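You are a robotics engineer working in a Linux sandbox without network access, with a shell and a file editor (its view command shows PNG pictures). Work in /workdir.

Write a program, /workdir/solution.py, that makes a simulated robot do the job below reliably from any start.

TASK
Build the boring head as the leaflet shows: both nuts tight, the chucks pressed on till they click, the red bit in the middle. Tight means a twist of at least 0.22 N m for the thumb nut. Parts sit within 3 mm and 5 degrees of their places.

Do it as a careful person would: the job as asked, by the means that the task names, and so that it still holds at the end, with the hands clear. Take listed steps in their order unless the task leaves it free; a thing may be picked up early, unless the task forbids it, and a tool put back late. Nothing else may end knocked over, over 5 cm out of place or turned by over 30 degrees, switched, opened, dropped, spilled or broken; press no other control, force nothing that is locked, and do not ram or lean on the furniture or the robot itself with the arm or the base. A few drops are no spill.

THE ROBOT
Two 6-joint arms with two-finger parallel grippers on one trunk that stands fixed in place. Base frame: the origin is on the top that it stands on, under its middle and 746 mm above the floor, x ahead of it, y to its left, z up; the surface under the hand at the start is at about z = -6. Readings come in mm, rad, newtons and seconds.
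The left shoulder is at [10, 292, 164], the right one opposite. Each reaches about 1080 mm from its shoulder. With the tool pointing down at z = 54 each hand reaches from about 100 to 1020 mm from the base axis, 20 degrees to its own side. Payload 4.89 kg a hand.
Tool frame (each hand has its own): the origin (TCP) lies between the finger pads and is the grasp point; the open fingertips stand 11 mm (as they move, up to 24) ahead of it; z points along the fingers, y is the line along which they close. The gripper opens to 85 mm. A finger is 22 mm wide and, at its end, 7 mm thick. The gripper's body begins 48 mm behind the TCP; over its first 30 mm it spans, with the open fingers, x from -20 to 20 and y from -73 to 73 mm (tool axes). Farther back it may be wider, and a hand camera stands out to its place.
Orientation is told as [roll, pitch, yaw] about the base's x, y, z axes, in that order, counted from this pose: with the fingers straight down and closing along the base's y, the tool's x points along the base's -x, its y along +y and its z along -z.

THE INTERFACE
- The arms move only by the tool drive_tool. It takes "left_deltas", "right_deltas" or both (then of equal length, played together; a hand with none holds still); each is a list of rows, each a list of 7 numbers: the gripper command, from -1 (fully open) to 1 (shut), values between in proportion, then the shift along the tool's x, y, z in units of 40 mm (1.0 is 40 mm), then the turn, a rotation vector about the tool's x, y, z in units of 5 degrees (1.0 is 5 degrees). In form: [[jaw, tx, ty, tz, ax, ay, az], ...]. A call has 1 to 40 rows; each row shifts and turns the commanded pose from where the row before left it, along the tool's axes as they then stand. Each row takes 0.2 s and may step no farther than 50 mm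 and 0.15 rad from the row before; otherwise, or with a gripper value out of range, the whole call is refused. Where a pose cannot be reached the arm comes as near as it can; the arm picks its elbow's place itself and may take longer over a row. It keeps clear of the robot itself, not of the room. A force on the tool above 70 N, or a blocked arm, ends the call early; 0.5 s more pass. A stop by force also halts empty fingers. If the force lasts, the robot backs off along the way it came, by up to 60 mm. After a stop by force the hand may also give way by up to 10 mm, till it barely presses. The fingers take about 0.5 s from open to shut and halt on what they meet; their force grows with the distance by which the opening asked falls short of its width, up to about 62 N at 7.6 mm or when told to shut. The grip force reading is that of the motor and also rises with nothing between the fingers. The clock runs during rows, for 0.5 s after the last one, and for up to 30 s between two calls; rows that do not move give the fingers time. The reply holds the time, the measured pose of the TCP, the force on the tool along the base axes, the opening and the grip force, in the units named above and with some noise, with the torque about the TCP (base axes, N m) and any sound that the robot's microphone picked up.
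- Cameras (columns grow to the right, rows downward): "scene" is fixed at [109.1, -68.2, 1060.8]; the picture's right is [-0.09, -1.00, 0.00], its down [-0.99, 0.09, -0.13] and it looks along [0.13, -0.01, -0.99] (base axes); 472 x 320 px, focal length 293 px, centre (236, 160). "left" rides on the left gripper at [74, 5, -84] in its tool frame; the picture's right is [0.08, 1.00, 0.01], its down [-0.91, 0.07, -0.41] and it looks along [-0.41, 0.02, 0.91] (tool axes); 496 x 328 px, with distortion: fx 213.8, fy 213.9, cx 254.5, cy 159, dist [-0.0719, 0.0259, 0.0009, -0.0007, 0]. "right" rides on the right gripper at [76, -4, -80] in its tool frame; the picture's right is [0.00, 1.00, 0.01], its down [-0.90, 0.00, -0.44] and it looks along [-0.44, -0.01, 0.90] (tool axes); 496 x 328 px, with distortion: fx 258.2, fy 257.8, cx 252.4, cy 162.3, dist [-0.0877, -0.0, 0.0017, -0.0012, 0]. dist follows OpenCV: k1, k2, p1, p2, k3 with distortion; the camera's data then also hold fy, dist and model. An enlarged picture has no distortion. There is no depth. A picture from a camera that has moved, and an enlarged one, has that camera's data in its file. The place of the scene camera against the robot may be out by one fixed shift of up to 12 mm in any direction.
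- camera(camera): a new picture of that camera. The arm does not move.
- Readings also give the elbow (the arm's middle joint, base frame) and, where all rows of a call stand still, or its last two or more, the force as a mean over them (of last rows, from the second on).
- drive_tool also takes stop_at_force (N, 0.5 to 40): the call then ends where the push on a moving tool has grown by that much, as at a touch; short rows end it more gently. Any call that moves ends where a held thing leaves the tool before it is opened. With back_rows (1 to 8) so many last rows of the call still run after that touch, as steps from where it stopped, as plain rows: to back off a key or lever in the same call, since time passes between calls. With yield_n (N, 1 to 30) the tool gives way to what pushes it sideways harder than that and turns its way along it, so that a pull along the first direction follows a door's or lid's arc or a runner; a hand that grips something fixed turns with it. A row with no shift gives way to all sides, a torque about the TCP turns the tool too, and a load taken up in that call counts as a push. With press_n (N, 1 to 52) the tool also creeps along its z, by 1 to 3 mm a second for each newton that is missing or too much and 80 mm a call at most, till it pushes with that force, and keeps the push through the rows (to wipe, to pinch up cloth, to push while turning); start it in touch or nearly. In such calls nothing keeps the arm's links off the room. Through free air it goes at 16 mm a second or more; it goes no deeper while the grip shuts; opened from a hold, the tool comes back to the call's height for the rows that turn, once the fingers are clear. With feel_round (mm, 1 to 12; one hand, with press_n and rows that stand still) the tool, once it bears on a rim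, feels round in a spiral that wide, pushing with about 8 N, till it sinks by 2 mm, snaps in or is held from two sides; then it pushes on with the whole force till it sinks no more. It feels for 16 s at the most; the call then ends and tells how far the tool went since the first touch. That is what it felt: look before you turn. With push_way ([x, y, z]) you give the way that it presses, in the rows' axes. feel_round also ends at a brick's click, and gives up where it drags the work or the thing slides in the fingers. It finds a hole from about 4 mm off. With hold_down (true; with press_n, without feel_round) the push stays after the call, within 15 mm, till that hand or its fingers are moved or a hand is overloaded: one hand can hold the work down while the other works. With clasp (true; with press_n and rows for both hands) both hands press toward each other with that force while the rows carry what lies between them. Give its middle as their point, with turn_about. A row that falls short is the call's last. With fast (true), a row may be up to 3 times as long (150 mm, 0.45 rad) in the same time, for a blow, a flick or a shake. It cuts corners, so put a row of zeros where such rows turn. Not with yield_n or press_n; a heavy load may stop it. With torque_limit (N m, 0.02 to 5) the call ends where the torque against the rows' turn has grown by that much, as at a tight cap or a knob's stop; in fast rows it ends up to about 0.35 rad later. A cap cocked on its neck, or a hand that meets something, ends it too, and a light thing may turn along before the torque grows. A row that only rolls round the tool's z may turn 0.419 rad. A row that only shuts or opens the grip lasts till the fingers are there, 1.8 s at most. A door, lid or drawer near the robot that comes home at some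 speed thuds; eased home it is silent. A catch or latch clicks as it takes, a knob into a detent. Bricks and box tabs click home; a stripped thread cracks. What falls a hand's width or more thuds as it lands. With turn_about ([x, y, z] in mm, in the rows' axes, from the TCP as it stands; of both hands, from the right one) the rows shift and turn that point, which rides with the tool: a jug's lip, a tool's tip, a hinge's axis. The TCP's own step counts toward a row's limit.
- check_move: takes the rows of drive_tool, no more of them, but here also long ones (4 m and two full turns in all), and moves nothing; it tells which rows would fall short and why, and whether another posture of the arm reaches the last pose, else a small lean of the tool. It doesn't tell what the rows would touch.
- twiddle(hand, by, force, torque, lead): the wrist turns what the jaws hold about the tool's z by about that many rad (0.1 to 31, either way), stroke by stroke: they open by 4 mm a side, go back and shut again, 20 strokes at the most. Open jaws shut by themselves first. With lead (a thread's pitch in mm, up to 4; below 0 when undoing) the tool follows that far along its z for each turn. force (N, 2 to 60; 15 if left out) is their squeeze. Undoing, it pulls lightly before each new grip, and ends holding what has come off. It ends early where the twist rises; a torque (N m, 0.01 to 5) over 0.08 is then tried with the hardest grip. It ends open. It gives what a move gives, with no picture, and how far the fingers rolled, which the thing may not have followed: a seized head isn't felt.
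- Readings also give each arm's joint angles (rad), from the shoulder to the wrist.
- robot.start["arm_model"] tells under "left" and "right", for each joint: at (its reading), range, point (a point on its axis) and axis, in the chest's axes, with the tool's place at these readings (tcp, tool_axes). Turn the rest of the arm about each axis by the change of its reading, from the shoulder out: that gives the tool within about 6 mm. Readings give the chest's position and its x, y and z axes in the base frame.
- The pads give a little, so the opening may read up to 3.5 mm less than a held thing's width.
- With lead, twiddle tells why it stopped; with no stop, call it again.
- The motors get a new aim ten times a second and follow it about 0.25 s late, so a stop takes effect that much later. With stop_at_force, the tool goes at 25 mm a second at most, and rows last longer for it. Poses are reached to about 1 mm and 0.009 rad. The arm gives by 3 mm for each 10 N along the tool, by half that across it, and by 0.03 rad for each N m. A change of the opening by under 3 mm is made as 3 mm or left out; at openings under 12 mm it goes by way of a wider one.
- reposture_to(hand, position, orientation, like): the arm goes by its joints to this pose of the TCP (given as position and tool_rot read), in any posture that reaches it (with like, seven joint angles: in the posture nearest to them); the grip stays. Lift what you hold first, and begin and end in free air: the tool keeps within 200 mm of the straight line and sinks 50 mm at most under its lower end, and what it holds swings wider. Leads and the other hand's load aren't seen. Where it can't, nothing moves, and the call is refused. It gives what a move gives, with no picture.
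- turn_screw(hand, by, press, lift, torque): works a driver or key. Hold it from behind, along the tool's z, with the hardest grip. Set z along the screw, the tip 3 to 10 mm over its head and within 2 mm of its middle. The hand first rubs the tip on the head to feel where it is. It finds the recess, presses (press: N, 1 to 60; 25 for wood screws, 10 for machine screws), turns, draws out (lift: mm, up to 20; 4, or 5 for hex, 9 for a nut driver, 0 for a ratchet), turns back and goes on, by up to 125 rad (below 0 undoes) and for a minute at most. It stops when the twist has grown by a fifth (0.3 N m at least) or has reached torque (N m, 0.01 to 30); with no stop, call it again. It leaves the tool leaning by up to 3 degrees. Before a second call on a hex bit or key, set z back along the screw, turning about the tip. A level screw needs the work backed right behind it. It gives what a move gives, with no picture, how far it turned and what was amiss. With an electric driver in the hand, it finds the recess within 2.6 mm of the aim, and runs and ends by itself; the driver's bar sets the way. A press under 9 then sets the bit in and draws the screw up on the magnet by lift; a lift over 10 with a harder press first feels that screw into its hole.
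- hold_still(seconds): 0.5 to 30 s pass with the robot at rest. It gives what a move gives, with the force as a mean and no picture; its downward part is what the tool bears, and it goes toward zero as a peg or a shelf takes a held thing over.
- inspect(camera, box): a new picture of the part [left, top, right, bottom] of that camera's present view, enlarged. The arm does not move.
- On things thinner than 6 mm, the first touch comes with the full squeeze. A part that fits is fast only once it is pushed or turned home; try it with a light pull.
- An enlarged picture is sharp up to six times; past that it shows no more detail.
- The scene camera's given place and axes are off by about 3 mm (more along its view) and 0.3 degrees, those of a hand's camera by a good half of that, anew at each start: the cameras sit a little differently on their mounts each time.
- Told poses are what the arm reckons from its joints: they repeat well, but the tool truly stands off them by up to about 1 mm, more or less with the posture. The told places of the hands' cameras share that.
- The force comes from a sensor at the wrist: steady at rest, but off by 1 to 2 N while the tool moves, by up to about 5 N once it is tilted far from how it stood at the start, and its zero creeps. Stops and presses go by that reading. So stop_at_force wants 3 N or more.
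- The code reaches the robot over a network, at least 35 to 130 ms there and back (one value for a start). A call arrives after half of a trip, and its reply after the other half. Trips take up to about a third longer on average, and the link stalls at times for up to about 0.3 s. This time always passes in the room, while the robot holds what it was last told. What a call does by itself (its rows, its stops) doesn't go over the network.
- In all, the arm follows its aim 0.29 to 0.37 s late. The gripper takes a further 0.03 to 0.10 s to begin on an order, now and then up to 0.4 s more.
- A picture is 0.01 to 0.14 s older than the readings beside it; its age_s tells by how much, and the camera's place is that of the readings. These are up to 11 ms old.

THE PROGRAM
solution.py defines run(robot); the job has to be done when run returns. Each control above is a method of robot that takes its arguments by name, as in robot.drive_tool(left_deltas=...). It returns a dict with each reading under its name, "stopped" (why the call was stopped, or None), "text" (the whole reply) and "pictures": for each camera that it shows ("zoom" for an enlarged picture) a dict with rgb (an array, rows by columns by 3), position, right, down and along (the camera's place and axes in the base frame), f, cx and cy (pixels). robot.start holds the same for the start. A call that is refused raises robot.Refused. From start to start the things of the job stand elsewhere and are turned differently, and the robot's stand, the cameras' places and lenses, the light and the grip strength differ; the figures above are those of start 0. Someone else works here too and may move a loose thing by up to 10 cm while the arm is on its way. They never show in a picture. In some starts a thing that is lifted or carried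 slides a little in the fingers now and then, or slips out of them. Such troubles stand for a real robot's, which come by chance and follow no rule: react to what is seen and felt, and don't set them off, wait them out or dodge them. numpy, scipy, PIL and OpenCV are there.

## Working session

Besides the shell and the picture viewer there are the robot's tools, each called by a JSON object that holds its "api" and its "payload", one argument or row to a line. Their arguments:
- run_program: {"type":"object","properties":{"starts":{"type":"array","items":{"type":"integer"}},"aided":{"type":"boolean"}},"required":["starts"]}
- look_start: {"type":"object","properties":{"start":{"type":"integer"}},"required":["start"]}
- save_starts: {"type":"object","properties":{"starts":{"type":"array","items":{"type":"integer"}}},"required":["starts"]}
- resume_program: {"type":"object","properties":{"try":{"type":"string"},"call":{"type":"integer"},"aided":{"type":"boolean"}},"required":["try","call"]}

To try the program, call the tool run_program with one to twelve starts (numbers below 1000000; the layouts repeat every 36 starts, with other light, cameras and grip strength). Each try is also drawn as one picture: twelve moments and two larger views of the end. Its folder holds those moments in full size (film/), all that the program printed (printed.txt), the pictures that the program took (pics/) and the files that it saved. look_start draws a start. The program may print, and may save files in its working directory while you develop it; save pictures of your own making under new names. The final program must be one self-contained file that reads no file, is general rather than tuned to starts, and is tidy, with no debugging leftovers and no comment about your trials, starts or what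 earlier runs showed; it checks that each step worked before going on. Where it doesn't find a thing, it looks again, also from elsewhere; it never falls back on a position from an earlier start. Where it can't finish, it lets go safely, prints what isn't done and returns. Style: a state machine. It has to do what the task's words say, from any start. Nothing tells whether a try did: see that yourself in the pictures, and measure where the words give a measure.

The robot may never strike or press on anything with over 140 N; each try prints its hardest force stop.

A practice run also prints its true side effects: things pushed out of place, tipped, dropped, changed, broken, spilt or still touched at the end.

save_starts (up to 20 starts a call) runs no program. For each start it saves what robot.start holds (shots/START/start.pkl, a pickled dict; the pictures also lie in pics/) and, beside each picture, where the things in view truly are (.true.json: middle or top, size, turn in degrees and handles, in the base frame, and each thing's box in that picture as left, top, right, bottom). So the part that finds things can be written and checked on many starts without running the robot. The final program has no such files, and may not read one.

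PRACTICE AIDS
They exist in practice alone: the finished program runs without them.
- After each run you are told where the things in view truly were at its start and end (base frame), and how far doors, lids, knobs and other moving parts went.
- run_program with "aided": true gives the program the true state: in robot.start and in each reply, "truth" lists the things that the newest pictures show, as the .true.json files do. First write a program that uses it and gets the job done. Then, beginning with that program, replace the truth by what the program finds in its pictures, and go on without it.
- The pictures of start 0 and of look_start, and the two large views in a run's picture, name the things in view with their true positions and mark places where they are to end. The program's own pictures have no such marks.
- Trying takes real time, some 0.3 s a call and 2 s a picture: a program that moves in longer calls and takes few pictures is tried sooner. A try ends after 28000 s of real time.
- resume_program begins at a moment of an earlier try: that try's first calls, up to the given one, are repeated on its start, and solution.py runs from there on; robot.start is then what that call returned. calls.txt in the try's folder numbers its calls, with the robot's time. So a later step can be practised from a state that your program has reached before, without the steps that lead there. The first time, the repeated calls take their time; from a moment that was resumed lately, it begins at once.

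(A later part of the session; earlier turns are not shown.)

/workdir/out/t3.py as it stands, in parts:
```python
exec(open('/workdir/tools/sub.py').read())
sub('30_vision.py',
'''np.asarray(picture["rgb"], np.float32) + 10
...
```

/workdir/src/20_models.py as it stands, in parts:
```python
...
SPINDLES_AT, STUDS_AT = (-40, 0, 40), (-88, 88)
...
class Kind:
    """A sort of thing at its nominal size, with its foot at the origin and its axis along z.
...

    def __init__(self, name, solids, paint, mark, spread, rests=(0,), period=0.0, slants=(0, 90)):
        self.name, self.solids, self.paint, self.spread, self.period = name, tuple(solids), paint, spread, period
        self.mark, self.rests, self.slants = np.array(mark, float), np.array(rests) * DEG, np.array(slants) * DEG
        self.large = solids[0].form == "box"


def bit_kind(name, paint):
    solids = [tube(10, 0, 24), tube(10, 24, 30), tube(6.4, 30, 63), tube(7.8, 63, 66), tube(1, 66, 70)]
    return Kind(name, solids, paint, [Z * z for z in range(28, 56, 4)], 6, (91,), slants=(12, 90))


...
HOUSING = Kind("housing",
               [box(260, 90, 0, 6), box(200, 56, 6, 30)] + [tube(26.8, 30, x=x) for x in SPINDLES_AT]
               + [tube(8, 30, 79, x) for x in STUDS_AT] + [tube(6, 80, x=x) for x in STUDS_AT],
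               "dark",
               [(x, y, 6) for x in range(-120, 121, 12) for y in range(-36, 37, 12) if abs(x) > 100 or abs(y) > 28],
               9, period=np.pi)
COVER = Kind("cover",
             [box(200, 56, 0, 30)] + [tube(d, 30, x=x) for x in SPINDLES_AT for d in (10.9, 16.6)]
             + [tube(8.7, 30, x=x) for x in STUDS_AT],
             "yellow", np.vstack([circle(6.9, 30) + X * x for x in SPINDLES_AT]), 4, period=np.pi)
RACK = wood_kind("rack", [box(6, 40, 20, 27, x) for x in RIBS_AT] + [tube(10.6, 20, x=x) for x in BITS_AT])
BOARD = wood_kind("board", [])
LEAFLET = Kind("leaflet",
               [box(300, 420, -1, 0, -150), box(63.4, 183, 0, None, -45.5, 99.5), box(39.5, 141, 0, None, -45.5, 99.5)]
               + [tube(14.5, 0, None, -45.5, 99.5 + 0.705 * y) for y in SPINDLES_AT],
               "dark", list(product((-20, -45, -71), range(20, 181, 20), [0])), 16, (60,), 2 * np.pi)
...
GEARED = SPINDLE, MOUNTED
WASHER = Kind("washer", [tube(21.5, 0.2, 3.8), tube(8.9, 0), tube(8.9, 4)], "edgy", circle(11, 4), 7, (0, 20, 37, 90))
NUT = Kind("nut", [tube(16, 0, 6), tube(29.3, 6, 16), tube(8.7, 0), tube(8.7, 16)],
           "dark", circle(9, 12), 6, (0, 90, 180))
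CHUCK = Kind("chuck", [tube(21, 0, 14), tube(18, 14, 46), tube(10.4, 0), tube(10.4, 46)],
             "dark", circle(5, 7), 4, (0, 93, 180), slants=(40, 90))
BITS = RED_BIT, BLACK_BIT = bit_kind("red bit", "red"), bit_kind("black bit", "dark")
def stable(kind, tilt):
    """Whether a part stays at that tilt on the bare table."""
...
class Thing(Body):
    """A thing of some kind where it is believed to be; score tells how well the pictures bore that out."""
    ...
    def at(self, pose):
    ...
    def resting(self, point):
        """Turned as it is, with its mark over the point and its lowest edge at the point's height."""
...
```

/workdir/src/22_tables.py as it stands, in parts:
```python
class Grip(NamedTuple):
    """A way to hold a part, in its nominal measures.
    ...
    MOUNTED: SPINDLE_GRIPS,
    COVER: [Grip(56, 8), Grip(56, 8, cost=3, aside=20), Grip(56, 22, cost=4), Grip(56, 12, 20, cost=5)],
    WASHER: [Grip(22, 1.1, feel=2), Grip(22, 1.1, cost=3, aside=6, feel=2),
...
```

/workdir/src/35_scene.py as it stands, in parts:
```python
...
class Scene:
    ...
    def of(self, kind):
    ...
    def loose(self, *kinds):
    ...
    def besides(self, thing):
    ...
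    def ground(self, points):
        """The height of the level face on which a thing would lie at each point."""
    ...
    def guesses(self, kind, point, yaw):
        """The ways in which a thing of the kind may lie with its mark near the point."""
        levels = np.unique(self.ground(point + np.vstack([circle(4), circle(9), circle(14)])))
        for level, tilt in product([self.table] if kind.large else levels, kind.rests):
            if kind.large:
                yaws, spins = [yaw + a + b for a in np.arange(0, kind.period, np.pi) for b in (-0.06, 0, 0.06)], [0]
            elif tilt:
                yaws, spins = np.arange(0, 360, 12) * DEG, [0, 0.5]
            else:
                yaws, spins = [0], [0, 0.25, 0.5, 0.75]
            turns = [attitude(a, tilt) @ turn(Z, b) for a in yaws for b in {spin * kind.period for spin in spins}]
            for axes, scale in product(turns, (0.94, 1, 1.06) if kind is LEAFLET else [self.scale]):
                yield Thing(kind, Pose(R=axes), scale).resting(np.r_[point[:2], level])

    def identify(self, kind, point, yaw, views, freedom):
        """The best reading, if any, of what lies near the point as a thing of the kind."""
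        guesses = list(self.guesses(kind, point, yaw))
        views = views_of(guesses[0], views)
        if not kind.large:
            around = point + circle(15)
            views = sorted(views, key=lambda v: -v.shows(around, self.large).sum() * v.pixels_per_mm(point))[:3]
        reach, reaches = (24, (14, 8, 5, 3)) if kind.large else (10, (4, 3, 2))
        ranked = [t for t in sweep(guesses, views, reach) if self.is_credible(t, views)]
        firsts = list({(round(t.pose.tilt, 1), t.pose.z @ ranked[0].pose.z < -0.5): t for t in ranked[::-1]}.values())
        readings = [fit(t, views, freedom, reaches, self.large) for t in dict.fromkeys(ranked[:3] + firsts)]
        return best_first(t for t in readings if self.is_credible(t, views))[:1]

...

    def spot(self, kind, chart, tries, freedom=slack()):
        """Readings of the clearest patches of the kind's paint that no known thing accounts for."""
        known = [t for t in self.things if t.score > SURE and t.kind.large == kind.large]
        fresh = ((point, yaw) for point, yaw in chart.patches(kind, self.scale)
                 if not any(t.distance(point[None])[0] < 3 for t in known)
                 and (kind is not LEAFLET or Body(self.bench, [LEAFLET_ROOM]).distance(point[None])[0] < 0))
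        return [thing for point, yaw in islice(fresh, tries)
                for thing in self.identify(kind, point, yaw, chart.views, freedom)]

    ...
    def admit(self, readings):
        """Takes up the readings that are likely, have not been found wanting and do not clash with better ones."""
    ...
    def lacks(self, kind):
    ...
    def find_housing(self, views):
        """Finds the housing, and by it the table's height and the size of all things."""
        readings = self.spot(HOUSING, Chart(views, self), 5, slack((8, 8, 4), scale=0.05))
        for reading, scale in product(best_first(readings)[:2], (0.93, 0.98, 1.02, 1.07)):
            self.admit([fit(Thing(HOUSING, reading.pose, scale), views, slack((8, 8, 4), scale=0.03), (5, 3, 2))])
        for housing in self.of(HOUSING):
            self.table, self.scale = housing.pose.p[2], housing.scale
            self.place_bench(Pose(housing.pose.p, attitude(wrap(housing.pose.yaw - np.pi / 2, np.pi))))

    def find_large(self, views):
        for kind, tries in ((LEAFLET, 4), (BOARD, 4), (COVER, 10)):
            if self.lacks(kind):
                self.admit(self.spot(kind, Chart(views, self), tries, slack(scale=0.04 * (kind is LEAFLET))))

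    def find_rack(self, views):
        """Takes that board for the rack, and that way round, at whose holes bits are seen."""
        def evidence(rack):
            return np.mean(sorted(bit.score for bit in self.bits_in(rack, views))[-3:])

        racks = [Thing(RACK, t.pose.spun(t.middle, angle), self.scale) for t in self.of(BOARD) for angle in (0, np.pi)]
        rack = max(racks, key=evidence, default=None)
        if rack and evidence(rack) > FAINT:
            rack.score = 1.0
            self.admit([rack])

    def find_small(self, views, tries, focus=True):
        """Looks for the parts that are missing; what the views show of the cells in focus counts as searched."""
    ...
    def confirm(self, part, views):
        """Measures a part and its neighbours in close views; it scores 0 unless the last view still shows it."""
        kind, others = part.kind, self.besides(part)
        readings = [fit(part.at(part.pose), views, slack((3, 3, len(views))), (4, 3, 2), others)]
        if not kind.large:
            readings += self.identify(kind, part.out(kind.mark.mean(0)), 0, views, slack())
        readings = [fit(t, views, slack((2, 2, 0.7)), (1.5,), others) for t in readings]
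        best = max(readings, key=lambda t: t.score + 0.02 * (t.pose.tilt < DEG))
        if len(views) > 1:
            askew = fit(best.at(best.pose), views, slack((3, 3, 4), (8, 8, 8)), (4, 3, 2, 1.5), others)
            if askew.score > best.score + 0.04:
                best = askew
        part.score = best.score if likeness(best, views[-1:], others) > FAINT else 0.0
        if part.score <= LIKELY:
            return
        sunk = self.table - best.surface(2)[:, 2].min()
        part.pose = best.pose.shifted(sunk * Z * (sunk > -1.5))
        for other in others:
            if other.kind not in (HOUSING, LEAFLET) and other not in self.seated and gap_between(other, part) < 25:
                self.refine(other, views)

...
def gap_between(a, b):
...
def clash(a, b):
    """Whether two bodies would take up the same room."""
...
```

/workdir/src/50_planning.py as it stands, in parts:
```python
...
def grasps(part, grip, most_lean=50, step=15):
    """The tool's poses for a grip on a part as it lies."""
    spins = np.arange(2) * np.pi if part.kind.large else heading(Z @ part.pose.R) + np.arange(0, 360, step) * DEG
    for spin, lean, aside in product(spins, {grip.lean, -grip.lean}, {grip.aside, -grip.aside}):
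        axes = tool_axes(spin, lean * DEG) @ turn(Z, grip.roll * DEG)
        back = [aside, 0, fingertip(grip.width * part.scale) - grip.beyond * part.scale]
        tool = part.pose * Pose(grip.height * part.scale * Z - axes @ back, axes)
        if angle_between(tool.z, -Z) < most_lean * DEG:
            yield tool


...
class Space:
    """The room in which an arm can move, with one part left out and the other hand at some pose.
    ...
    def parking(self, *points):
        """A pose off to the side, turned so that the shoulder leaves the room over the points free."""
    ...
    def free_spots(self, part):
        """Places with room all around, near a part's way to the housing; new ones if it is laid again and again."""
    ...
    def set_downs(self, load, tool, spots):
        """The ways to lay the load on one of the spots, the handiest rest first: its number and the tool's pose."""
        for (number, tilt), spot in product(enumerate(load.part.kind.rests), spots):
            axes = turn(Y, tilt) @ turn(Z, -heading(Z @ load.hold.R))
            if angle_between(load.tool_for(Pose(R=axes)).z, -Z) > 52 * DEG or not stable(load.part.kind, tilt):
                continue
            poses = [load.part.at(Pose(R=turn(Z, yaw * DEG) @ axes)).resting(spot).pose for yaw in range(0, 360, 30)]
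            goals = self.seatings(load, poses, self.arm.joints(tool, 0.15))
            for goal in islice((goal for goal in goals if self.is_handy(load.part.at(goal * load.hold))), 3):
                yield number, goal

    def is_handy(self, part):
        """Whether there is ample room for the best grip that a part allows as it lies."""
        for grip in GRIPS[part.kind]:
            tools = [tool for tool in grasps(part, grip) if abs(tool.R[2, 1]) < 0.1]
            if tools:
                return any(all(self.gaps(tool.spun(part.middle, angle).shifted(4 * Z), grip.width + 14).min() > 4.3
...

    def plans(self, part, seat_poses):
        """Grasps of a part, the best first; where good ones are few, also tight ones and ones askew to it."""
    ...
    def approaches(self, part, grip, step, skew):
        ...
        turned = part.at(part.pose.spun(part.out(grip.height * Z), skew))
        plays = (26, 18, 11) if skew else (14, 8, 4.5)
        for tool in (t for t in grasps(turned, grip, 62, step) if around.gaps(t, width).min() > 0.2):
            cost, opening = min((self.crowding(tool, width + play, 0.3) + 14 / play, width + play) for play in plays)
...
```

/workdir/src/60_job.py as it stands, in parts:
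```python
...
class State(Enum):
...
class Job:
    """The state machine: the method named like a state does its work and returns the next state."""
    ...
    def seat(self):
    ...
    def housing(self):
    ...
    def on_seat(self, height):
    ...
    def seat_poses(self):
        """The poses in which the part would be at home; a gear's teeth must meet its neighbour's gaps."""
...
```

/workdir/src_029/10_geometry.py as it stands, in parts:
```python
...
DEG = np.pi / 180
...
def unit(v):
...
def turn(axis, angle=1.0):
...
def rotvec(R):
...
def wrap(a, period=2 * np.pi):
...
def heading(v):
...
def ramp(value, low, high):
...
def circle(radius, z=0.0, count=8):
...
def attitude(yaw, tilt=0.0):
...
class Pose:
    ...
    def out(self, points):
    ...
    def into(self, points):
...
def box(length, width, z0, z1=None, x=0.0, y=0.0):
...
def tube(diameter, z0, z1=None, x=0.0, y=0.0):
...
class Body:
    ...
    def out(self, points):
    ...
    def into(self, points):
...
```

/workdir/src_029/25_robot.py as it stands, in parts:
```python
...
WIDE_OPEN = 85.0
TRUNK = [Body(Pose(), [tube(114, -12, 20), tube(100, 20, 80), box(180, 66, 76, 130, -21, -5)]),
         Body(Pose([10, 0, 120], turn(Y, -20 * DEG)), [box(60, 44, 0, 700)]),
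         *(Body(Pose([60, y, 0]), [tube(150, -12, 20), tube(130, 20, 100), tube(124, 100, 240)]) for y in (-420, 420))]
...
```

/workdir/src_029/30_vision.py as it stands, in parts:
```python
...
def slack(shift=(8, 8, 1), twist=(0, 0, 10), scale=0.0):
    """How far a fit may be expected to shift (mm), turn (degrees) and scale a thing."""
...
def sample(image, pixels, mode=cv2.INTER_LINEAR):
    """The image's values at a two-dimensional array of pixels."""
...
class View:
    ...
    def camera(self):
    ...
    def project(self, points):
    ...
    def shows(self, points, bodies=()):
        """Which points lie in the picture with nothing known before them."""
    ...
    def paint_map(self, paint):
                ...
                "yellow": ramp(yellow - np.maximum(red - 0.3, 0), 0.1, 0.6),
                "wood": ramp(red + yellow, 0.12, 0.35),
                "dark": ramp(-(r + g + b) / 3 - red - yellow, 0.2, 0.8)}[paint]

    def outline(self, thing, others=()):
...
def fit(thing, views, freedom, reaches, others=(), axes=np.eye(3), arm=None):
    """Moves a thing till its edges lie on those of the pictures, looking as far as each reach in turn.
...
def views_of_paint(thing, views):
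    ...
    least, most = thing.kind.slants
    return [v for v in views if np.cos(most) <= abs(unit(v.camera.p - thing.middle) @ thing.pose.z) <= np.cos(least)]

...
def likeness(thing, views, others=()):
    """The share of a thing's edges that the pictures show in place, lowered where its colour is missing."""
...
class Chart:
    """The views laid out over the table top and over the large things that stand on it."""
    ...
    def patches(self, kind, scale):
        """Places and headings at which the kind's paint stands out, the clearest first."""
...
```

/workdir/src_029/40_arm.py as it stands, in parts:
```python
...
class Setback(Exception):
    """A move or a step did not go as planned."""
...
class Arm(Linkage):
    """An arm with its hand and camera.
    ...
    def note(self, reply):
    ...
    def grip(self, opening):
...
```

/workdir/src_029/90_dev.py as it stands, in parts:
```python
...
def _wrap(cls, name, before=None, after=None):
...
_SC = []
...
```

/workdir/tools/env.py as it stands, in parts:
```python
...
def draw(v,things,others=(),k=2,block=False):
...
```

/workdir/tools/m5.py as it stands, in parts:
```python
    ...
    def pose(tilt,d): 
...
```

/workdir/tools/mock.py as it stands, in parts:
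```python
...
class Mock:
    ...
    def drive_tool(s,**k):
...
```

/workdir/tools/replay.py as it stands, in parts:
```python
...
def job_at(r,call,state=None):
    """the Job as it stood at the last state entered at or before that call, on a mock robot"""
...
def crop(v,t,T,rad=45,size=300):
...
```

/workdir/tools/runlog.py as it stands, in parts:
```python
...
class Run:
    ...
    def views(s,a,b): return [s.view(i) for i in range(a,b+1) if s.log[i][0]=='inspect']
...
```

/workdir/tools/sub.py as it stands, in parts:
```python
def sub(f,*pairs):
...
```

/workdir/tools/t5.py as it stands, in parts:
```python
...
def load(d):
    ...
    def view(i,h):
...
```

View /workdir/out/covers.png

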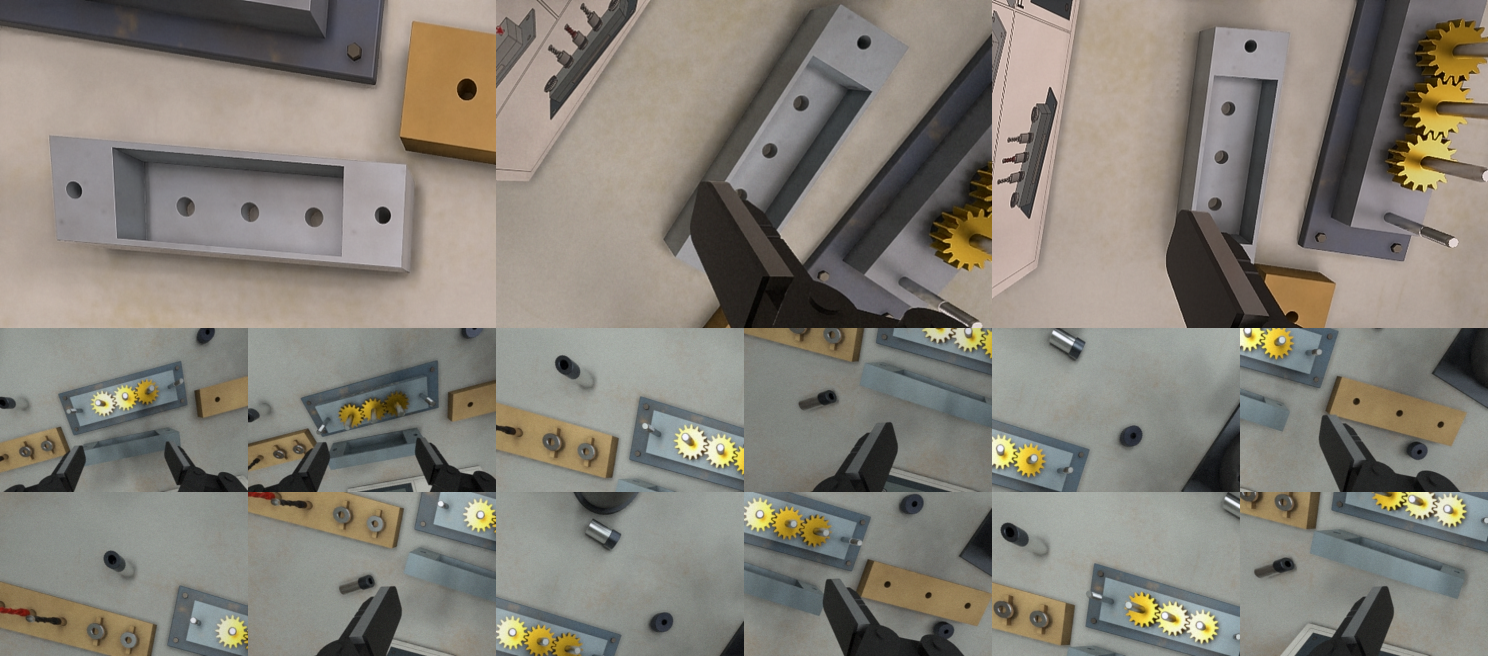

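```bash
cd /workdir && export OMP_NUM_THREADS=1 OPENBLAS_NUM_THREADS=1 && sed -n '/^class Solid/,/^class Body/p' src/10_geometry.py | head -75; grep -n -A4 '^def wrap\|^def attitude\|^def tool_axes' src/10_geometry.py | grep -v '^[0-9]*-$'; python3 - <<'E'
exec(open('/workdir/tools/replay.py').read())
r=Run('028_start80');V=[r.view(i) for i in (951,776,492)]
c=Thing(COVER,Pose([426,86,r.table+30*r.scale],attitude(91*DEG,np.pi)),r.scale);c.solids=COVER.solids[:1]
fit(c,V,slack(),(8,5,3,2));print(c.middle,c.score)
res=[]
for L in np.arange(126,140,1.):
  for W in np.arange(46,53,1.):
    t=c.at(c.pose);t.solids=(box(L,W,0),);res.append((round(likeness(t,V),2),L,W))
print(sorted(res)[-3:])
res=[]
for z in np.arange(18,28,1.):
    t=c.at(c.pose);t.solids=tuple(tube(10.9,z,x=x) for x in SPINDLES_AT);t.filled=[box(1,1,0,1)];res.append((round(likeness(t,V),2),z))
print(sorted(res)[-3:])
for d in sorted(glob.glob('runs/02[78]_*')):
    r=Run(d[5:]);S=pickle.load(open(r.d+'/scenes.pkl','rb'));c=[e for e in S if e[1]=='EXAMINE'][0][0];j=job_at(r,c);cv=j.scene.of(COVER)[0];out=[]
    top_=cv.out([(x,y,30) for x in (-70,-60,-20,20,60,70) for y in (-18,18)]);side=cv.out([(x,y,15) for x in (-70,-60,-20,20,60,70) for y in (-28.3,28.3)]);tab=cv.out([(x,y,0) for x in (-70,-60,-20,20,60,70) for y in (-50,50)])
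    A=[[],[],[]]
    for v in r.views(3,c):
        tone=np.log(cv2.GaussianBlur(v.rgb.astype(np.float32)+10,(0,0),.8));some=tone[::4,::4].reshape(-1,3);tone=tone-np.median(some[some.min(1)>=np.percentile(some.min(1),70)],axis=0)
        for a,P in zip(A,(top_,side,tab)):
            m=v.shows(P,j.scene.things)
            if m.any(): a+=list(sample(tone,v.project(P)[None])[0][m])
    print(d[-7:],*[f'| b-r {np.median(np.array(a)@[-1,0,1]):.2f} L {np.median(np.array(a).mean(1)):.2f}' for a in A if a],end='\n')
E
```

```text
class Solid(NamedTuple):
    """An upright box (half sizes a, b), tube or gear (radius a); without height, a line on a face."""
    form: str
    a: float
    b: float
    z0: float
    z1: float
    x: float = 0.0
    y: float = 0.0

    @property
    def middle(self):
        return np.array([self.x, self.y, (self.z0 + self.z1) / 2])

    @property
    def half(self):
        return np.array([self.a, self.b, (self.z1 - self.z0) / 2])

    def distance(self, points):
        x, y, z = np.abs(points - self.middle).T
        across = [x - self.a, y - self.b] if self.form == "box" else [np.hypot(x, y) - self.a]
        gaps = np.array(across + [z - self.half[2]])
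        return norm(np.maximum(gaps, 0), axis=0) + np.minimum(gaps.max(0), 0)

    def hides(self, points, eye, grow):
        o, d = points - self.middle, eye - points + 1e-9
        half = self.half * ([0.85, 0.85, 1] if self.form == "gear" else 1) + grow
        near, far = (-o - half * np.sign(d)) / d, (-o + half * np.sign(d)) / d
        if self.form != "box":
            a, b = (d[:, :2] ** 2).sum(1), (o[:, :2] * d[:, :2]).sum(1)
            root = np.sqrt(np.maximum(b * b - a * ((o[:, :2] ** 2).sum(1) - half[0] ** 2), 0))
            near[:, :2], far[:, :2] = ((-b - root) / a)[:, None], ((-b + root) / a)[:, None]
        return np.maximum(near.max(1), 0) < np.minimum(far.min(1), 1)

    @lru_cache(None)
    def creases(self):
        """Rows of point and tangent along the sharp edges."""
        centre, levels = np.array([self.x, self.y, 0.0]), {self.z0, self.z1}
        if self.form == "tube":
            radial = circle(1, count=int(min(4 * self.a, 48)))
            return np.vstack([np.c_[centre + self.a * radial + Z * z, np.cross(Z, radial)] for z in levels])
        if self.form == "gear":
            teeth = [turn(Z, (k + 0.5) * TOOTH) for k in range(TEETH)]
            tooth = [([0.775 * self.a, side * 0.086 * self.a, z], [self.a, side * 0.035 * self.a, z])
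                     for side in (-1, 1) for z in levels] + [([self.a, 0, self.z0 + 1.5], [self.a, 0, self.z1 - 1.5])]
            return dotted(np.concatenate([np.array(tooth) @ R.T for R in teeth]))
        corners = centre + self.half * [[-1, -1, 0], [1, -1, 0], [1, 1, 0], [-1, 1, 0]]
        return dotted([(corners[k] + Z * z, corners[k - 1] + Z * z) for k in range(4) for z in levels]
                      + [(c + Z * self.z0, c + Z * self.z1) for c in corners])

    def outline(self, eye):
        """The sharp edges and, of a tube, the two sides as the eye sees them."""
        rows, centre = self.creases(), np.array([self.x, self.y, 0.0])
        away = norm((eye - centre)[:2])
        if self.form == "gear":
            return rows[np.abs(rows[:, 2] - (self.z0 if eye[2] > self.middle[2] else self.z1)) > 0.1]
        if self.form == "tube" and self.z1 > self.z0 and away > 1.2 * self.a:
            bearings = heading(eye - centre) + np.array([-1, 1]) * np.arccos(self.a / away)
            sides = [centre + self.a * turn(Z, bearing) @ X for bearing in bearings]
            return np.vstack([rows, dotted([(c + Z * self.z0, c + Z * self.z1) for c in sides])])
        return rows

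    @lru_cache(1024)
    def surface(self, step):
        """Points all over the faces."""
        ticks = [np.linspace(-1, 1, int(2 * h / step) + 2) for h in self.half]
        points = np.stack(np.meshgrid(*ticks), -1).reshape(-1, 3)
        points = points[np.abs(points).max(1) == 1]
        if self.form != "box":
            points[:, :2] = unit(points[:, :2]) * np.abs(points[:, :2]).max(1, keepdims=True)
        return self.middle + points * self.half


def box(length, width, z0, z1=None, x=0.0, y=0.0):
    return Solid("box", length / 2, width / 2, z0, z0 if z1 is None else z1, x, y)
35:def wrap(a, period=2 * np.pi):
36-    return (a + period / 2) % period - period / 2
39-def heading(v):
--
52:def attitude(yaw, tilt=0.0):
53-    return turn(Z, yaw) @ turn(Y, tilt)
56:def tool_axes(yaw, pitch=0.0, roll=0.0):
57-    """Fingers down, leant sideways by roll, about the closing line by pitch, then turned by yaw."""
58-    return attitude(yaw, pitch) @ turn(X, roll) @ np.diag([-1.0, 1.0, -1.0])
[425.06  86.14   6.4 ] 0.3311244291861763
[(np.float64(0.36), np.float64(130.0), np.float64(50.0)), (np.float64(0.38), np.float64(131.0), np.float64(49.0)), (np.float64(0.39), np.float64(130.0), np.float64(49.0))]
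[(np.float64(0.35), np.float64(22.0)), (np.float64(0.37), np.float64(20.0)), (np.float64(0.4), np.float64(21.0))]
start32 | b-r 0.13 L -0.24 | b-r 0.11 L -0.29 | b-r 0.00 L -0.04
start33 | b-r 0.15 L -0.42 | b-r 0.08 L -0.63 | b-r 0.00 L -0.05
start34 | b-r 0.12 L -0.13 | b-r 0.06 L -0.42 | b-r -0.02 L -0.06
start35 | b-r 0.13 L -0.14 | b-r 0.09 L -0.21 | b-r -0.00 L -0.09
start57 | b-r 0.13 L -0.28 | b-r 0.10 L -0.48 | b-r -0.00 L -0.06
start60 | b-r 0.14 L -0.26 | b-r 0.10 L -0.41 | b-r 0.01 L -0.01
start63 | b-r 0.14 L -0.21 | b-r 0.12 L -0.43 | b-r -0.01 L -0.04
start64 | b-r 0.12 L -0.31 | b-r 0.09 L -0.53 | b-r 0.03 L -0.25
start65 | b-r 0.17 L -0.41 | b-r 0.12 L -0.62 | b-r 0.02 L -0.16
start66 | b-r 0.16 L -0.16 | b-r 0.11 L -0.35 | b-r 0.00 L -0.11
start79 | b-r 0.13 L -0.33 | b-r 0.08 L -0.54 | b-r 0.01 L -0.05
start90 | b-r 0.15 L -0.10 | b-r 0.07 L -0.49 | b-r 0.00 L -0.13
start72 | b-r 0.14 L -0.36 | b-r 0.08 L -0.37 | b-r 0.00 L -0.07
start74 | b-r 0.18 L -0.46 | b-r 0.09 L -0.47 | b-r 0.02 L -0.16
start75 | b-r 0.15 L -0.30 | b-r 0.09 L -0.43 | b-r 0.00 L -0.03
start76 | b-r 0.13 L -0.18 | b-r 0.10 L -0.38 | b-r 0.00 L -0.05
start77 | b-r 0.15 L -0.14 | b-r 0.08 L -0.40 | b-r 0.01 L -0.05
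start78 | b-r 0.12 L -0.12 | b-r 0.07 L -0.26 | b-r 0.01 L -0.05
start80 | b-r 0.13 L -0.14 | b-r 0.09 L -0.28 | b-r -0.01 L -0.05
start81 | b-r 0.15 L -0.16 | b-r 0.04 L -0.36 | b-r -0.05 L -0.29
start82 | b-r 0.15 L -0.16 | b-r 0.11 L -0.42 | b-r -0.00 L -0.08
start83 | b-r 0.13 L -0.27 | b-r 0.10 L -0.55 | b-r 0.00 L -0.04
start84 | b-r 0.17 L -0.28 | b-r 0.05 L -0.48 | b-r -0.01 L -0.09
start85 | b-r 0.13 L -0.17 | b-r 0.11 L -0.25 | b-r -0.00 L -0.04
```

```bash
cd /workdir && export OMP_NUM_THREADS=1 OPENBLAS_NUM_THREADS=1 && python3 - <<'E'
exec(open('/workdir/tools/sub.py').read())
sub('20_models.py',
'slants=(0, 90)):','slants=(0, 180)):',
'slants=(12, 90))','slants=(12, 168))',
'slants=(40, 90))','slants=(40, 140))',
('COVER = Kind(','RACK = wood_kind'),
'''COVER = Kind("cover",
             [box(200, 56, 0, 30), box(130, 49, 0)] + [tube(d, 30, x=x) for x in SPINDLES_AT for d in (10.9, 16.6)]
             + [tube(8.7, z, x=x) for x in STUDS_AT for z in (0, 30)],
             "yellow", np.vstack([circle(6.9, 30) + X * x for x in SPINDLES_AT]), 4, (0, 90, 180), np.pi, (0, 70))
COVER_BODY = Kind("cover's body", COVER.solids[:1], "bluish", list(product(range(-80, 81, 16), [0], [30])), 24)
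''',
'''WASHER = Kind("washer", [tube(21.5, 0.2, 3.8), tube(8.9, 0), tube(8.9, 4)], "edgy", circle(11, 4), 7, (0, 20, 37, 90))''',
'''WASHER = Kind("washer", [tube(21.5, 0.2, 3.8), tube(8.9, 0), tube(8.9, 4)],
              "edgy", circle(11, 4), 7, (0, 20, 37, 90))''')
sub('22_tables.py',
'''Grip(56, 12, 20, cost=5)],''','''Grip(56, 12, 20, cost=5),
            Grip(56, 15, 45, 3, 8), Grip(56, 15, 135, 3, 10), Grip(30, 15, 90, -22, 12, roll=90)],''')
sub('30_vision.py',
'''                "wood": ramp(red + yellow, 0.12, 0.35),
''','''                "wood": ramp(red + yellow, 0.12, 0.35),
                "bluish": ramp(-red - yellow, 0.02, 0.1),
''',
'abs(unit(v.camera.p - thing.middle) @ thing.pose.z)','unit(v.camera.p - thing.middle) @ thing.pose.z')
sub('35_scene.py',
('        levels = np.unique(self.ground(point','    def identify('),
'''        if kind.large:
            yaws = [yaw + a + b for a in np.arange(0, kind.period, np.pi) for b in (-0.06, 0, 0.06)]
            rolls = np.arange(4 if kind is COVER else 1) * np.pi / 2
            levels, turns = [self.table], [attitude(a, kind.rests[0]) @ turn(X, roll) for a in yaws for roll in rolls]
        else:
            levels = np.unique(self.ground(point + np.vstack([circle(4), circle(9), circle(14)])))
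            turns = [attitude(a * DEG, tilt) @ turn(Z, spin) for tilt in kind.rests
                     for a in range(0, 360, 12 if tilt else 360)
                     for spin in np.unique(np.arange(0, 1, 0.5 if tilt else 0.25) * kind.period)]
        for level, axes, scale in product(levels, turns, (0.94, 1, 1.06) if kind is LEAFLET else [self.scale]):
            yield Thing(kind, Pose(R=axes), scale).resting(np.r_[point[:2], level])

''',
'''    def spot(self, kind, chart, tries, freedom=slack()):
        """Readings of the clearest patches of the kind's paint that no known thing accounts for."""
''','''    def spot(self, kind, chart, tries, look=None):
        """Readings of the clearest patches with the kind's look, or another's, that no known thing accounts for."""
''',
'chart.patches(kind, self.scale)','chart.patches(look or kind, self.scale)',
'self.identify(kind, point, yaw, chart.views, freedom)]','self.identify(kind, point, yaw, chart.views)]',
'def identify(self, kind, point, yaw, views, freedom):','def identify(self, kind, point, yaw, views):',
'''        ranked = [t for t in sweep''','''        freedom = {HOUSING: slack((8, 8, 4), scale=0.05), LEAFLET: slack(scale=0.04)}.get(kind, slack())
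        ranked = [t for t in sweep''',
'0, views, slack())\n','0, views)\n',
'Chart(views, self), 5, slack((8, 8, 4), scale=0.05))','Chart(views, self), 5)',
('        for kind, tries in ((LEAFLET','    def find_rack'),
'''        for kind, tries, look in ((LEAFLET, 4, None), (BOARD, 4, None), (COVER, 10, None), (COVER, 3, COVER_BODY)):
            if self.lacks(kind):
                self.admit(self.spot(kind, Chart(views, self), tries, look))

''')
sub('50_planning.py',
'''    """The tool's poses for a grip on a part as it lies."""
    spins = np.arange(2) * np.pi if part.kind.large else heading(Z @ part.pose.R) + np.arange(0, 360, step) * DEG
''','''    """The tool's poses for a grip on a part as it lies: all around a round one, along or aslant to a long one."""
    spins = heading(Z @ part.pose.R) + np.arange(0, 360, step) * DEG
    if part.kind.large:
        spins = np.array([45, 135, 225, 315] if grip.roll else [0, 180]) * DEG
''',
'''        for (number, tilt), spot in product(enumerate(load.part.kind.rests), spots):
            axes = turn(Y, tilt) @ turn(Z, -heading(Z @ load.hold.R))
''','''        spin = heading(Z @ load.hold.R)
        for (number, tilt), spot in product(enumerate(load.part.kind.rests), spots):
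            axes = turn(Y, tilt) @ turn(Z, wrap(spin, np.pi) * load.part.kind.large - spin)
''',
'''        """Whether there is ample room for the best grip that a part allows as it lies."""
''','''        """Whether there is ample room for a part and for the best grip that it allows as it lies."""
        if any(gap_between(body, part) < 12 for body in self.bodies):
            return False
''')
E
sh tools/build.sh; awk 'length>120' src/[0-8]*.py; python3 - <<'E'
exec(open('/workdir/tools/replay.py').read())
import time
ims=[]
for name,c in (('028_start80',468),('028_start82',709)):
    r=Run(name);S=pickle.load(open(r.d+'/scenes.pkl','rb'));cs=[e[0] for e in S if e[1]=='SEARCH' and e[0]>=c][:6];n=0
    for a,b in zip(cs,cs[1:]):
        j=job_at(r,a,'SEARCH');V=r.views(a,b);t0=time.time();j.scene.find_large(V)
        print(name,a,len(V),round(time.time()-t0,1),[(t.middle,round(t.score,2),t.pose.z) for t in j.scene.of(COVER)])
        for t in j.scene.of(COVER):
            if n<2: n+=1;v=min(V,key=lambda v:norm(v.project(t.middle)-v.size/2));ims.append(cv2.resize(draw(v,[t],k=2),(660,436),interpolation=cv2.INTER_AREA))
cv2.imwrite('out/covers2.png',np.vstack([np.hstack(ims[:2]),np.hstack(ims[2:4])]))
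E
```

```text
1979 solution.py
028_start80 468 5 4.5 [(array([425.46,  86.  ,   6.93]), np.float64(0.79), array([ 0.,  0., -1.]))]
028_start80 474 5 3.9 [(array([425.6 ,  85.97,   6.58]), np.float64(0.79), array([ 0.,  0., -1.]))]
028_start80 480 5 4.0 [(array([425.48,  85.71,   6.96]), np.float64(0.83), array([ 0.,  0., -1.]))]
028_start80 486 5 3.3 [(array([425.71,  86.37,   6.  ]), np.float64(0.8), array([ 0.,  0., -1.]))]
028_start80 492 5 3.5 []
028_start82 709 5 5.6 [(array([351.48,  26.76,  23.04]), np.float64(0.69), array([0.99, 0.16, 0.  ]))]
028_start82 715 5 4.6 [(array([351.87,  26.97,  22.45]), np.float64(0.66), array([0.99, 0.16, 0.  ]))]
028_start82 721 5 4.4 [(array([351.48,  26.36,  23.13]), np.float64(0.66), array([0.99, 0.16, 0.  ]))]
028_start82 727 5 3.0 []
028_start82 733 5 4.4 []
```

View /workdir/out/covers2.png

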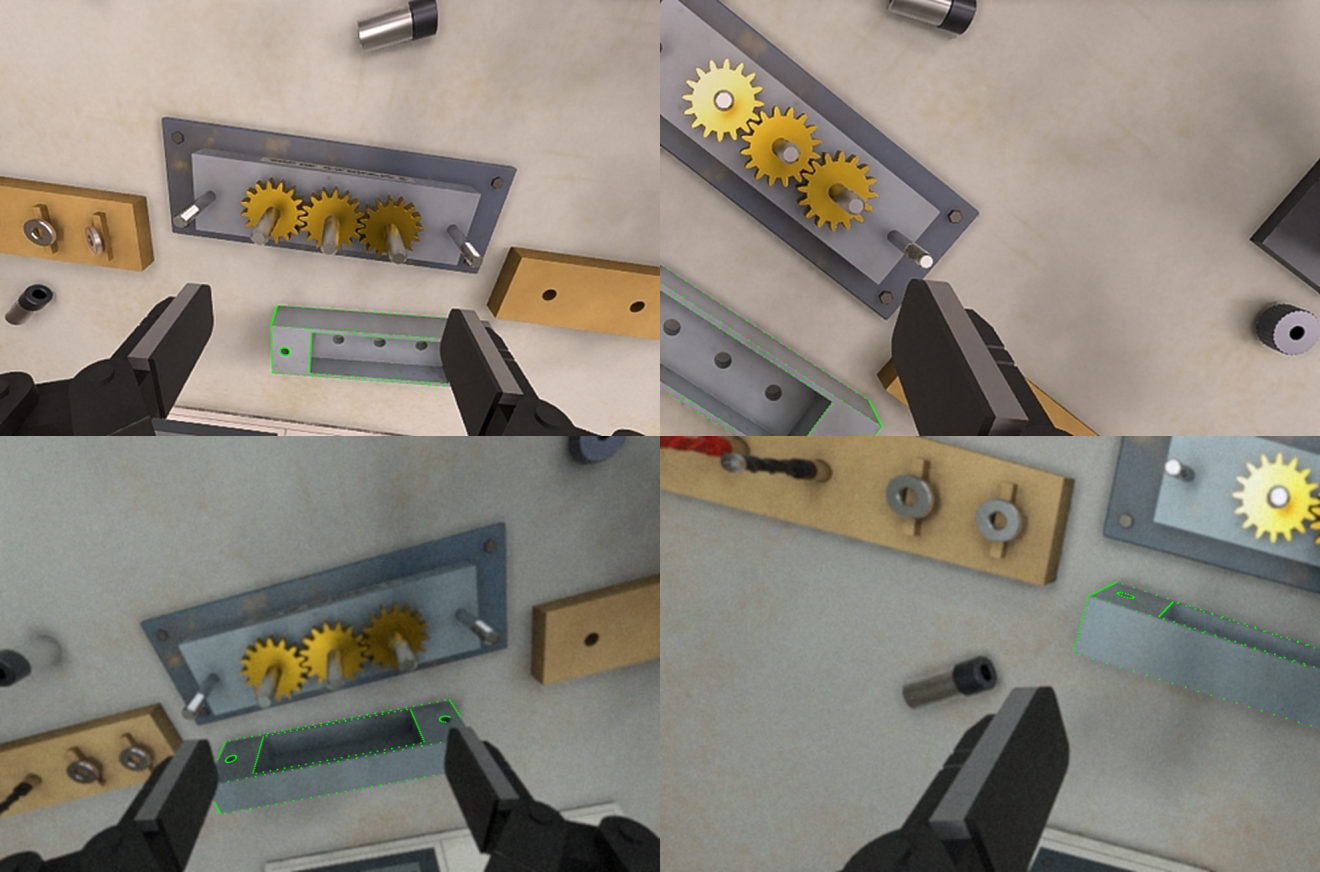

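```bash
cd /workdir && export OMP_NUM_THREADS=1 OPENBLAS_NUM_THREADS=1 && python3 - <<'E'
exec(open('/workdir/tools/replay.py').read())
for name,a,b in (('028_start80',468,474),('028_start82',709,715)):
    r=Run(name);j=job_at(r,a,'SEARCH');j.scene.find_large(r.views(a,b));j.part=p=j.scene.of(COVER)[0]
    for rnd in range(3):
        best=None
        for arm in j.arms:
            parked=Space(arm.other,j.scene).parking(p.middle,j.on_seat(0));sp=Space(arm,j.scene,other_at=parked)
            P=sp.plans(p,j.seat_poses());print(name,rnd,arm.name,len(P),[(round(x.cost),tuple(x.grip)[:3],x.opening.round(),x.direct) for x in P[:2]])
            if P and (not best or P[0].cost<best[0].cost): best=P[0],arm,parked
        if not best or best[0].direct: break
        pl,arm,parked=best;sp=Space(arm,j.scene,p,parked);n,g=next(sp.set_downs(pl.load,pl.tool,list(sp.free_spots(p))));p.pose=g*pl.load.hold;p.laid_at.append(p.middle);print('  laid',n,p.middle,p.pose.z,p.pose.R[:,0])
r=Run('028_start76');j=job_at(r,1060,'APPROACH');p=j.part
for arm in j.arms:
    parked=Space(arm.other,j.scene).parking(p.middle,j.on_seat(0));P=Space(arm,j.scene,other_at=parked).plans(p,j.seat_poses());print('bit',len(P),[(round(x.cost),tuple(x.grip),x.opening.round(),x.direct) for x in P[:2]])
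r=Run('028_start81');S=pickle.load(open(r.d+'/scenes.pkl','rb'))
for a,b in ((842,848),(856,862),(879,885)):
    j=job_at(r,a,'SEARCH');j.scene.things=[t for t in j.scene.things if t not in j.scene.loose(WASHER)];j.scene.find_small(r.views(a+1,b),16);print([(t.middle,t.pose.tilt/DEG,t.score) for t in j.scene.loose(WASHER)])
E
```

```text
028_start80 0 left 4 [(37, (56, 15, 135), np.float64(72.0), False), (37, (56, 15, 135), np.float64(72.0), False)]
028_start80 0 right 4 [(37, (56, 15, 135), np.float64(72.0), False), (37, (56, 15, 135), np.float64(72.0), False)]
  laid 1 [389.56  60.    95.01] [ 1.  0. -0.] [ 0. -0. -1.]
028_start80 1 left 8 [(20, (56, 15, 45), np.float64(72.0), False), (22, (56, 15, 45), np.float64(72.0), False)]
028_start80 1 right 8 [(20, (56, 15, 45), np.float64(72.0), False), (21, (56, 15, 45), np.float64(72.0), False)]
  laid 0 [405.    39.     7.54] [0. 0. 1.] [-0. -1. -0.]
028_start80 2 left 12 [(2, (56, 8, 0), np.float64(72.0), True), (2, (56, 8, 0), np.float64(72.0), True)]
028_start80 2 right 12 [(1, (56, 8, 0), np.float64(72.0), True), (2, (56, 8, 0), np.float64(72.0), True)]
028_start82 0 left 4 [(39, (30, 15, 90), np.float64(45.0), False), (39, (30, 15, 90), np.float64(45.0), False)]
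028_start82 0 right 4 [(39, (30, 15, 90), np.float64(45.0), False), (39, (30, 15, 90), np.float64(45.0), False)]
  laid 1 [347.47  60.    97.84] [ 1. -0.  0.] [ 0.  0. -1.]
028_start82 1 left 6 [(20, (56, 15, 45), np.float64(72.0), False), (38, (56, 15, 135), np.float64(72.0), False)]
028_start82 1 right 6 [(20, (56, 15, 45), np.float64(72.0), False), (37, (56, 15, 135), np.float64(72.0), False)]
  laid 0 [363.    60.     9.83] [-0.  0.  1.] [-0. -1. -0.]
028_start82 2 left 12 [(2, (56, 8, 0), np.float64(72.0), True), (2, (56, 8, 0), np.float64(72.0), True)]
028_start82 2 right 12 [(1, (56, 8, 0), np.float64(72.0), True), (2, (56, 8, 0), np.float64(72.0), True)]
bit 7 [(28, (70, 35, 90, 3.4, 15, 7, 90, 0), np.float64(88.0), False), (42, (70, 35, 90, 3.4, 14, 0, 90, 0), np.float64(88.0), False)]
bit 3 [(46, (70, 35, 90, 3.4, 15, 7, 90, 0), np.float64(100.0), False), (47, (70, 35, 90, 3.4, 15, 7, 90, 0), np.float64(100.0), False)]
[(array([ 393.03, -271.98,   23.11]), 90.0, np.float64(0.4834586356754715))]
[(array([ 364.27, -140.75,    5.22]), 90.0, np.float64(0.5955575022788138))]
[(array([ 586.26, -128.89,    5.15]), 90.0, np.float64(0.4962891864531966))]
```

```bash
cd /workdir && export OMP_NUM_THREADS=1 OPENBLAS_NUM_THREADS=1 && python3 - <<'E'
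exec(open('/workdir/tools/sub.py').read())
sub('50_planning.py','''        plays = (26, 18, 11) if skew else (14, 8, 4.5)
''','''        plays = np.minimum((26, 18, 11) if skew else (14, 8, 4.5), WIDE_OPEN - 0.1 - width)
''')
E
sh tools/build.sh; cat tools/bench.py | head -30; python3 - <<'E'
exec(open('/workdir/tools/replay.py').read())
r=Run('028_start81');ims=[]
for a,b in ((842,848),(856,862),(879,885)):
    j=job_at(r,a,'SEARCH');j.scene.things=[t for t in j.scene.things if t not in j.scene.loose(WASHER)];V=r.views(a+1,b);j.scene.find_small(V,16)
    for t in j.scene.loose(WASHER):
        v=min(V,key=lambda v:norm(v.project(t.middle)-v.size/2));ims.append(crop(v,t,[t],35,300))
cv2.imwrite('out/w.png',np.hstack(ims))
E
```

```text
1979 solution.py
# replays the survey pictures of runs and compares what is found with the truth
exec(open('/workdir/tools/replay.py').read())
def survey_of(name):
    r=Run(name);c=int(re.search(r'#(\d+) >CALIBRATE',r.txt)[1]);e=int(re.search(r'#(\d+) >(EXAMINE|SEARCH)',r.txt)[1])
    V=r.views(3,c);sc=Scene();sc.table,sc.scale=r.table,r.scale
    m=re.search(r'fit calibrate housing \S+ \[.*?\] t0 y(\S+)',r.txt)
    h=Thing(HOUSING,Pose(r.hp,attitude(float(m[1])*DEG)),r.scale);h.score=1;sc.things=[h]
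    sc.place_bench(Pose(h.pose.p,attitude(wrap(h.pose.yaw-np.pi/2,np.pi))));sc.find_large(V)
    T=[]
    for i in range(0,e):
        T+=[t for t in r.truth(i) if not any(norm(u.middle-t.middle)<9 and u.kind is t.kind for u in T)]
    return r,V,sc,T
if __name__=='__main__':
  for name in sys.argv[1:]:
    r,V,sc,T=survey_of(name);R=[];ad=sc.admit;sc.admit=lambda x:(R.extend(x),ad(x));t0=time.time();sc.find_small(V,10)
    ok=lambda t:any(u.kind is t.kind and norm(u.middle-t.middle)<6 for u in T)
    f=lambda t:f'{t.kind.name} {t.score:.2f} {t.middle.round()} t{t.pose.tilt/DEG:.0f}'
    print(name,len(T),f'{time.time()-t0:.0f}s','FALSE?',[f(t) for t in sc.loose(*GRIPS) if not ok(t)],'MISSED',[f(u) for u in T if not any(u.kind is t.kind and norm(u.middle-t.middle)<6 for t in sc.things)],flush=True)
    pickle.dump([(t.kind.name,ok(t),t.score,painted(t,views_of(t,V),sc.large),t.pose.tilt/DEG,t.middle) for t in R],open(f'out/bench_{name}.pkl','wb'))
```

View /workdir/out/w.png

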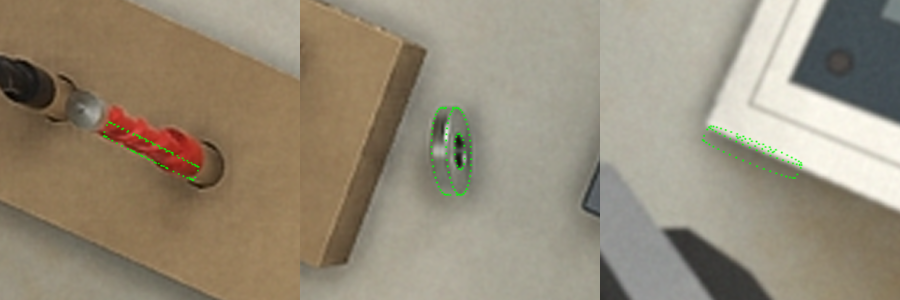

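```bash
cd /workdir && export OMP_NUM_THREADS=1 OPENBLAS_NUM_THREADS=1 && (python3 tools/bench.py 028_start72 028_start74 028_start75 028_start76 028_start77 028_start78 > out/b1.txt 2>&1 & python3 tools/bench.py 028_start80 028_start81 028_start82 028_start83 028_start84 028_start85 > out/b2.txt 2>&1; wait); cat out/b1.txt out/b2.txt | tr -s ' ' | cut -c1-260
```

```text
028_start72 17 39s FALSE? [] MISSED []
028_start74 16 38s FALSE? ['nut 0.80 [398. -23. 1.] t0'] MISSED []
028_start75 17 41s FALSE? [] MISSED []
028_start76 16 36s FALSE? ['nut 0.82 [170. 292. 0.] t0'] MISSED []
028_start77 17 39s FALSE? [] MISSED []
028_start78 17 42s FALSE? [] MISSED []
028_start80 16 43s FALSE? ['nut 0.69 [192. 375. -0.] t0'] MISSED []
028_start81 17 46s FALSE? [] MISSED []
028_start82 16 41s FALSE? ['nut 0.78 [282. 375. 4.] t0'] MISSED []
028_start83 17 40s FALSE? [] MISSED []
028_start84 16 42s FALSE? ['nut 0.82 [163. -67. 0.] t0'] MISSED []
028_start85 17 48s FALSE? [] MISSED []
```

```bash
cd /workdir && export OMP_NUM_THREADS=1 OPENBLAS_NUM_THREADS=1 && python3 - <<'E'
exec(open('/workdir/tools/sub.py').read())
sub('20_models.py','7, (0, 20, 37, 90))','7, (0, 20, 37, 90), slants=(0, 76))')
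E
cat > exp/cover.py <<'E'

# experiment: the cover is let go while carried, up to three times
LIMIT = 2600
RNG = None; DROPS = [0]
_choose = Job.choose
Job.choose = lambda j: State.FINISH if len(j.scene.todo) <= 10 else _choose(j)
_follow = Arm.follow
def _fo(a, poses, opening=None):
    global RNG
    if a.load and a.load.part.kind is COVER and DROPS[0] < 3 and _SC[-1][1] == 'INSERT' and len(poses) > 3:
        RNG = RNG or np.random.default_rng(int(abs(JOB.housing.pose.p[0]) * 1000))
        DROPS[0] += 1; part = a.load.part
        near = [i for i, p in enumerate(poses) if 8 < norm((p.p - poses[-1].p)[:2]) < 90] or [len(poses) - 1]; i = RNG.choice(near)
        rows = a.rows((poses + 2 * poses[-1:])[:i + 1 + RNG.integers(3)] )
        for r in rows[max(i - 1, 0):]: r[0] = -1
        a.note(a.robot.drive_tool(**{f"{a.name}_deltas": rows[:40]}))
        a.grip(85)
        raise Setback('let go')
    return _follow(a, poses, opening)
Arm.follow = _fo
_wrap(Job, 'recover', None, lambda j, r, b: j.part.kind is COVER and _SC[-2][1] == 'INSERT' and (setattr(j.part, 'troubles', 1), j.part.laid_at.clear()))
E
cat > tools/mc.py <<'E'
# where may a fallen part lie without any grasp?
exec(open('/workdir/tools/replay.py').read())
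rng=np.random.default_rng(int(sys.argv[1]));runs=sorted(glob.glob('/workdir/runs/027_*'));t0=time.time()
while time.time()-t0<float(sys.argv[2]):
    r=Run(runs[rng.integers(len(runs))].split('/')[-1]);S=pickle.load(open(r.d+'/scenes.pkl','rb'));E=[e for e in S if e[1]=='EXAMINE']
    for _ in range(12):
        c=E[rng.integers(len(E))][0];j=job_at(r,c,'EXAMINE');p=j.part;sc=j.scene
        if p.kind is not j.seat.kind: continue
        for _ in range(100):
            pt=j.housing.out([rng.uniform(-190,190),rng.uniform(-110,110),0]);tilt=rng.choice([t for t in p.kind.rests if stable(p.kind,t)])
            R=attitude(rng.uniform(0,7))@turn(X,rng.integers(4)*np.pi/2) if p.kind.large else attitude(rng.uniform(0,7),tilt)
            pt[2]=sc.ground(pt[None])[0];t=p.at(Pose(R=R)).resting(pt)
            if min(gap_between(b,t) for b in sc.besides(p)+TRUNK)>-0.6 and np.ptp(sc.ground(np.vstack([t.middle+circle(3),pt])))<.1 and not any(clash(t,b) for b in sc.besides(p)): break
        else: continue
        p.pose=t.pose;best=99
        for arm in sorted(j.arms,key=lambda a:norm(a.shoulder-pt)):
            P=Space(arm,sc,other_at=Space(arm.other,sc).parking(p.middle,j.on_seat(0))).plans(p,j.seat_poses())
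            if P: best=P[0].cost;break
        print('R',r.d[-11:],c,p.kind.name.split()[-1],round(tilt/DEG),round(best),*j.housing.into(p.middle).round(),round(wrap(p.pose.yaw-j.housing.pose.yaw)/DEG),'|',*p.pose.p.round(2),*rotvec(p.pose.R).round(4),flush=True)
E
sh tools/build.sh; head -3 tools/env.py | cut -c1-200; (nohup python3 tools/mc.py 1 2000 > out/mc1.txt 2>&1 &); sleep 8; sh tools/exp.sh cover
```

```text
1979 solution.py
import sys,glob,pickle,time,json
sys.path.insert(0,'/workdir/tools')
from mont import mont
```

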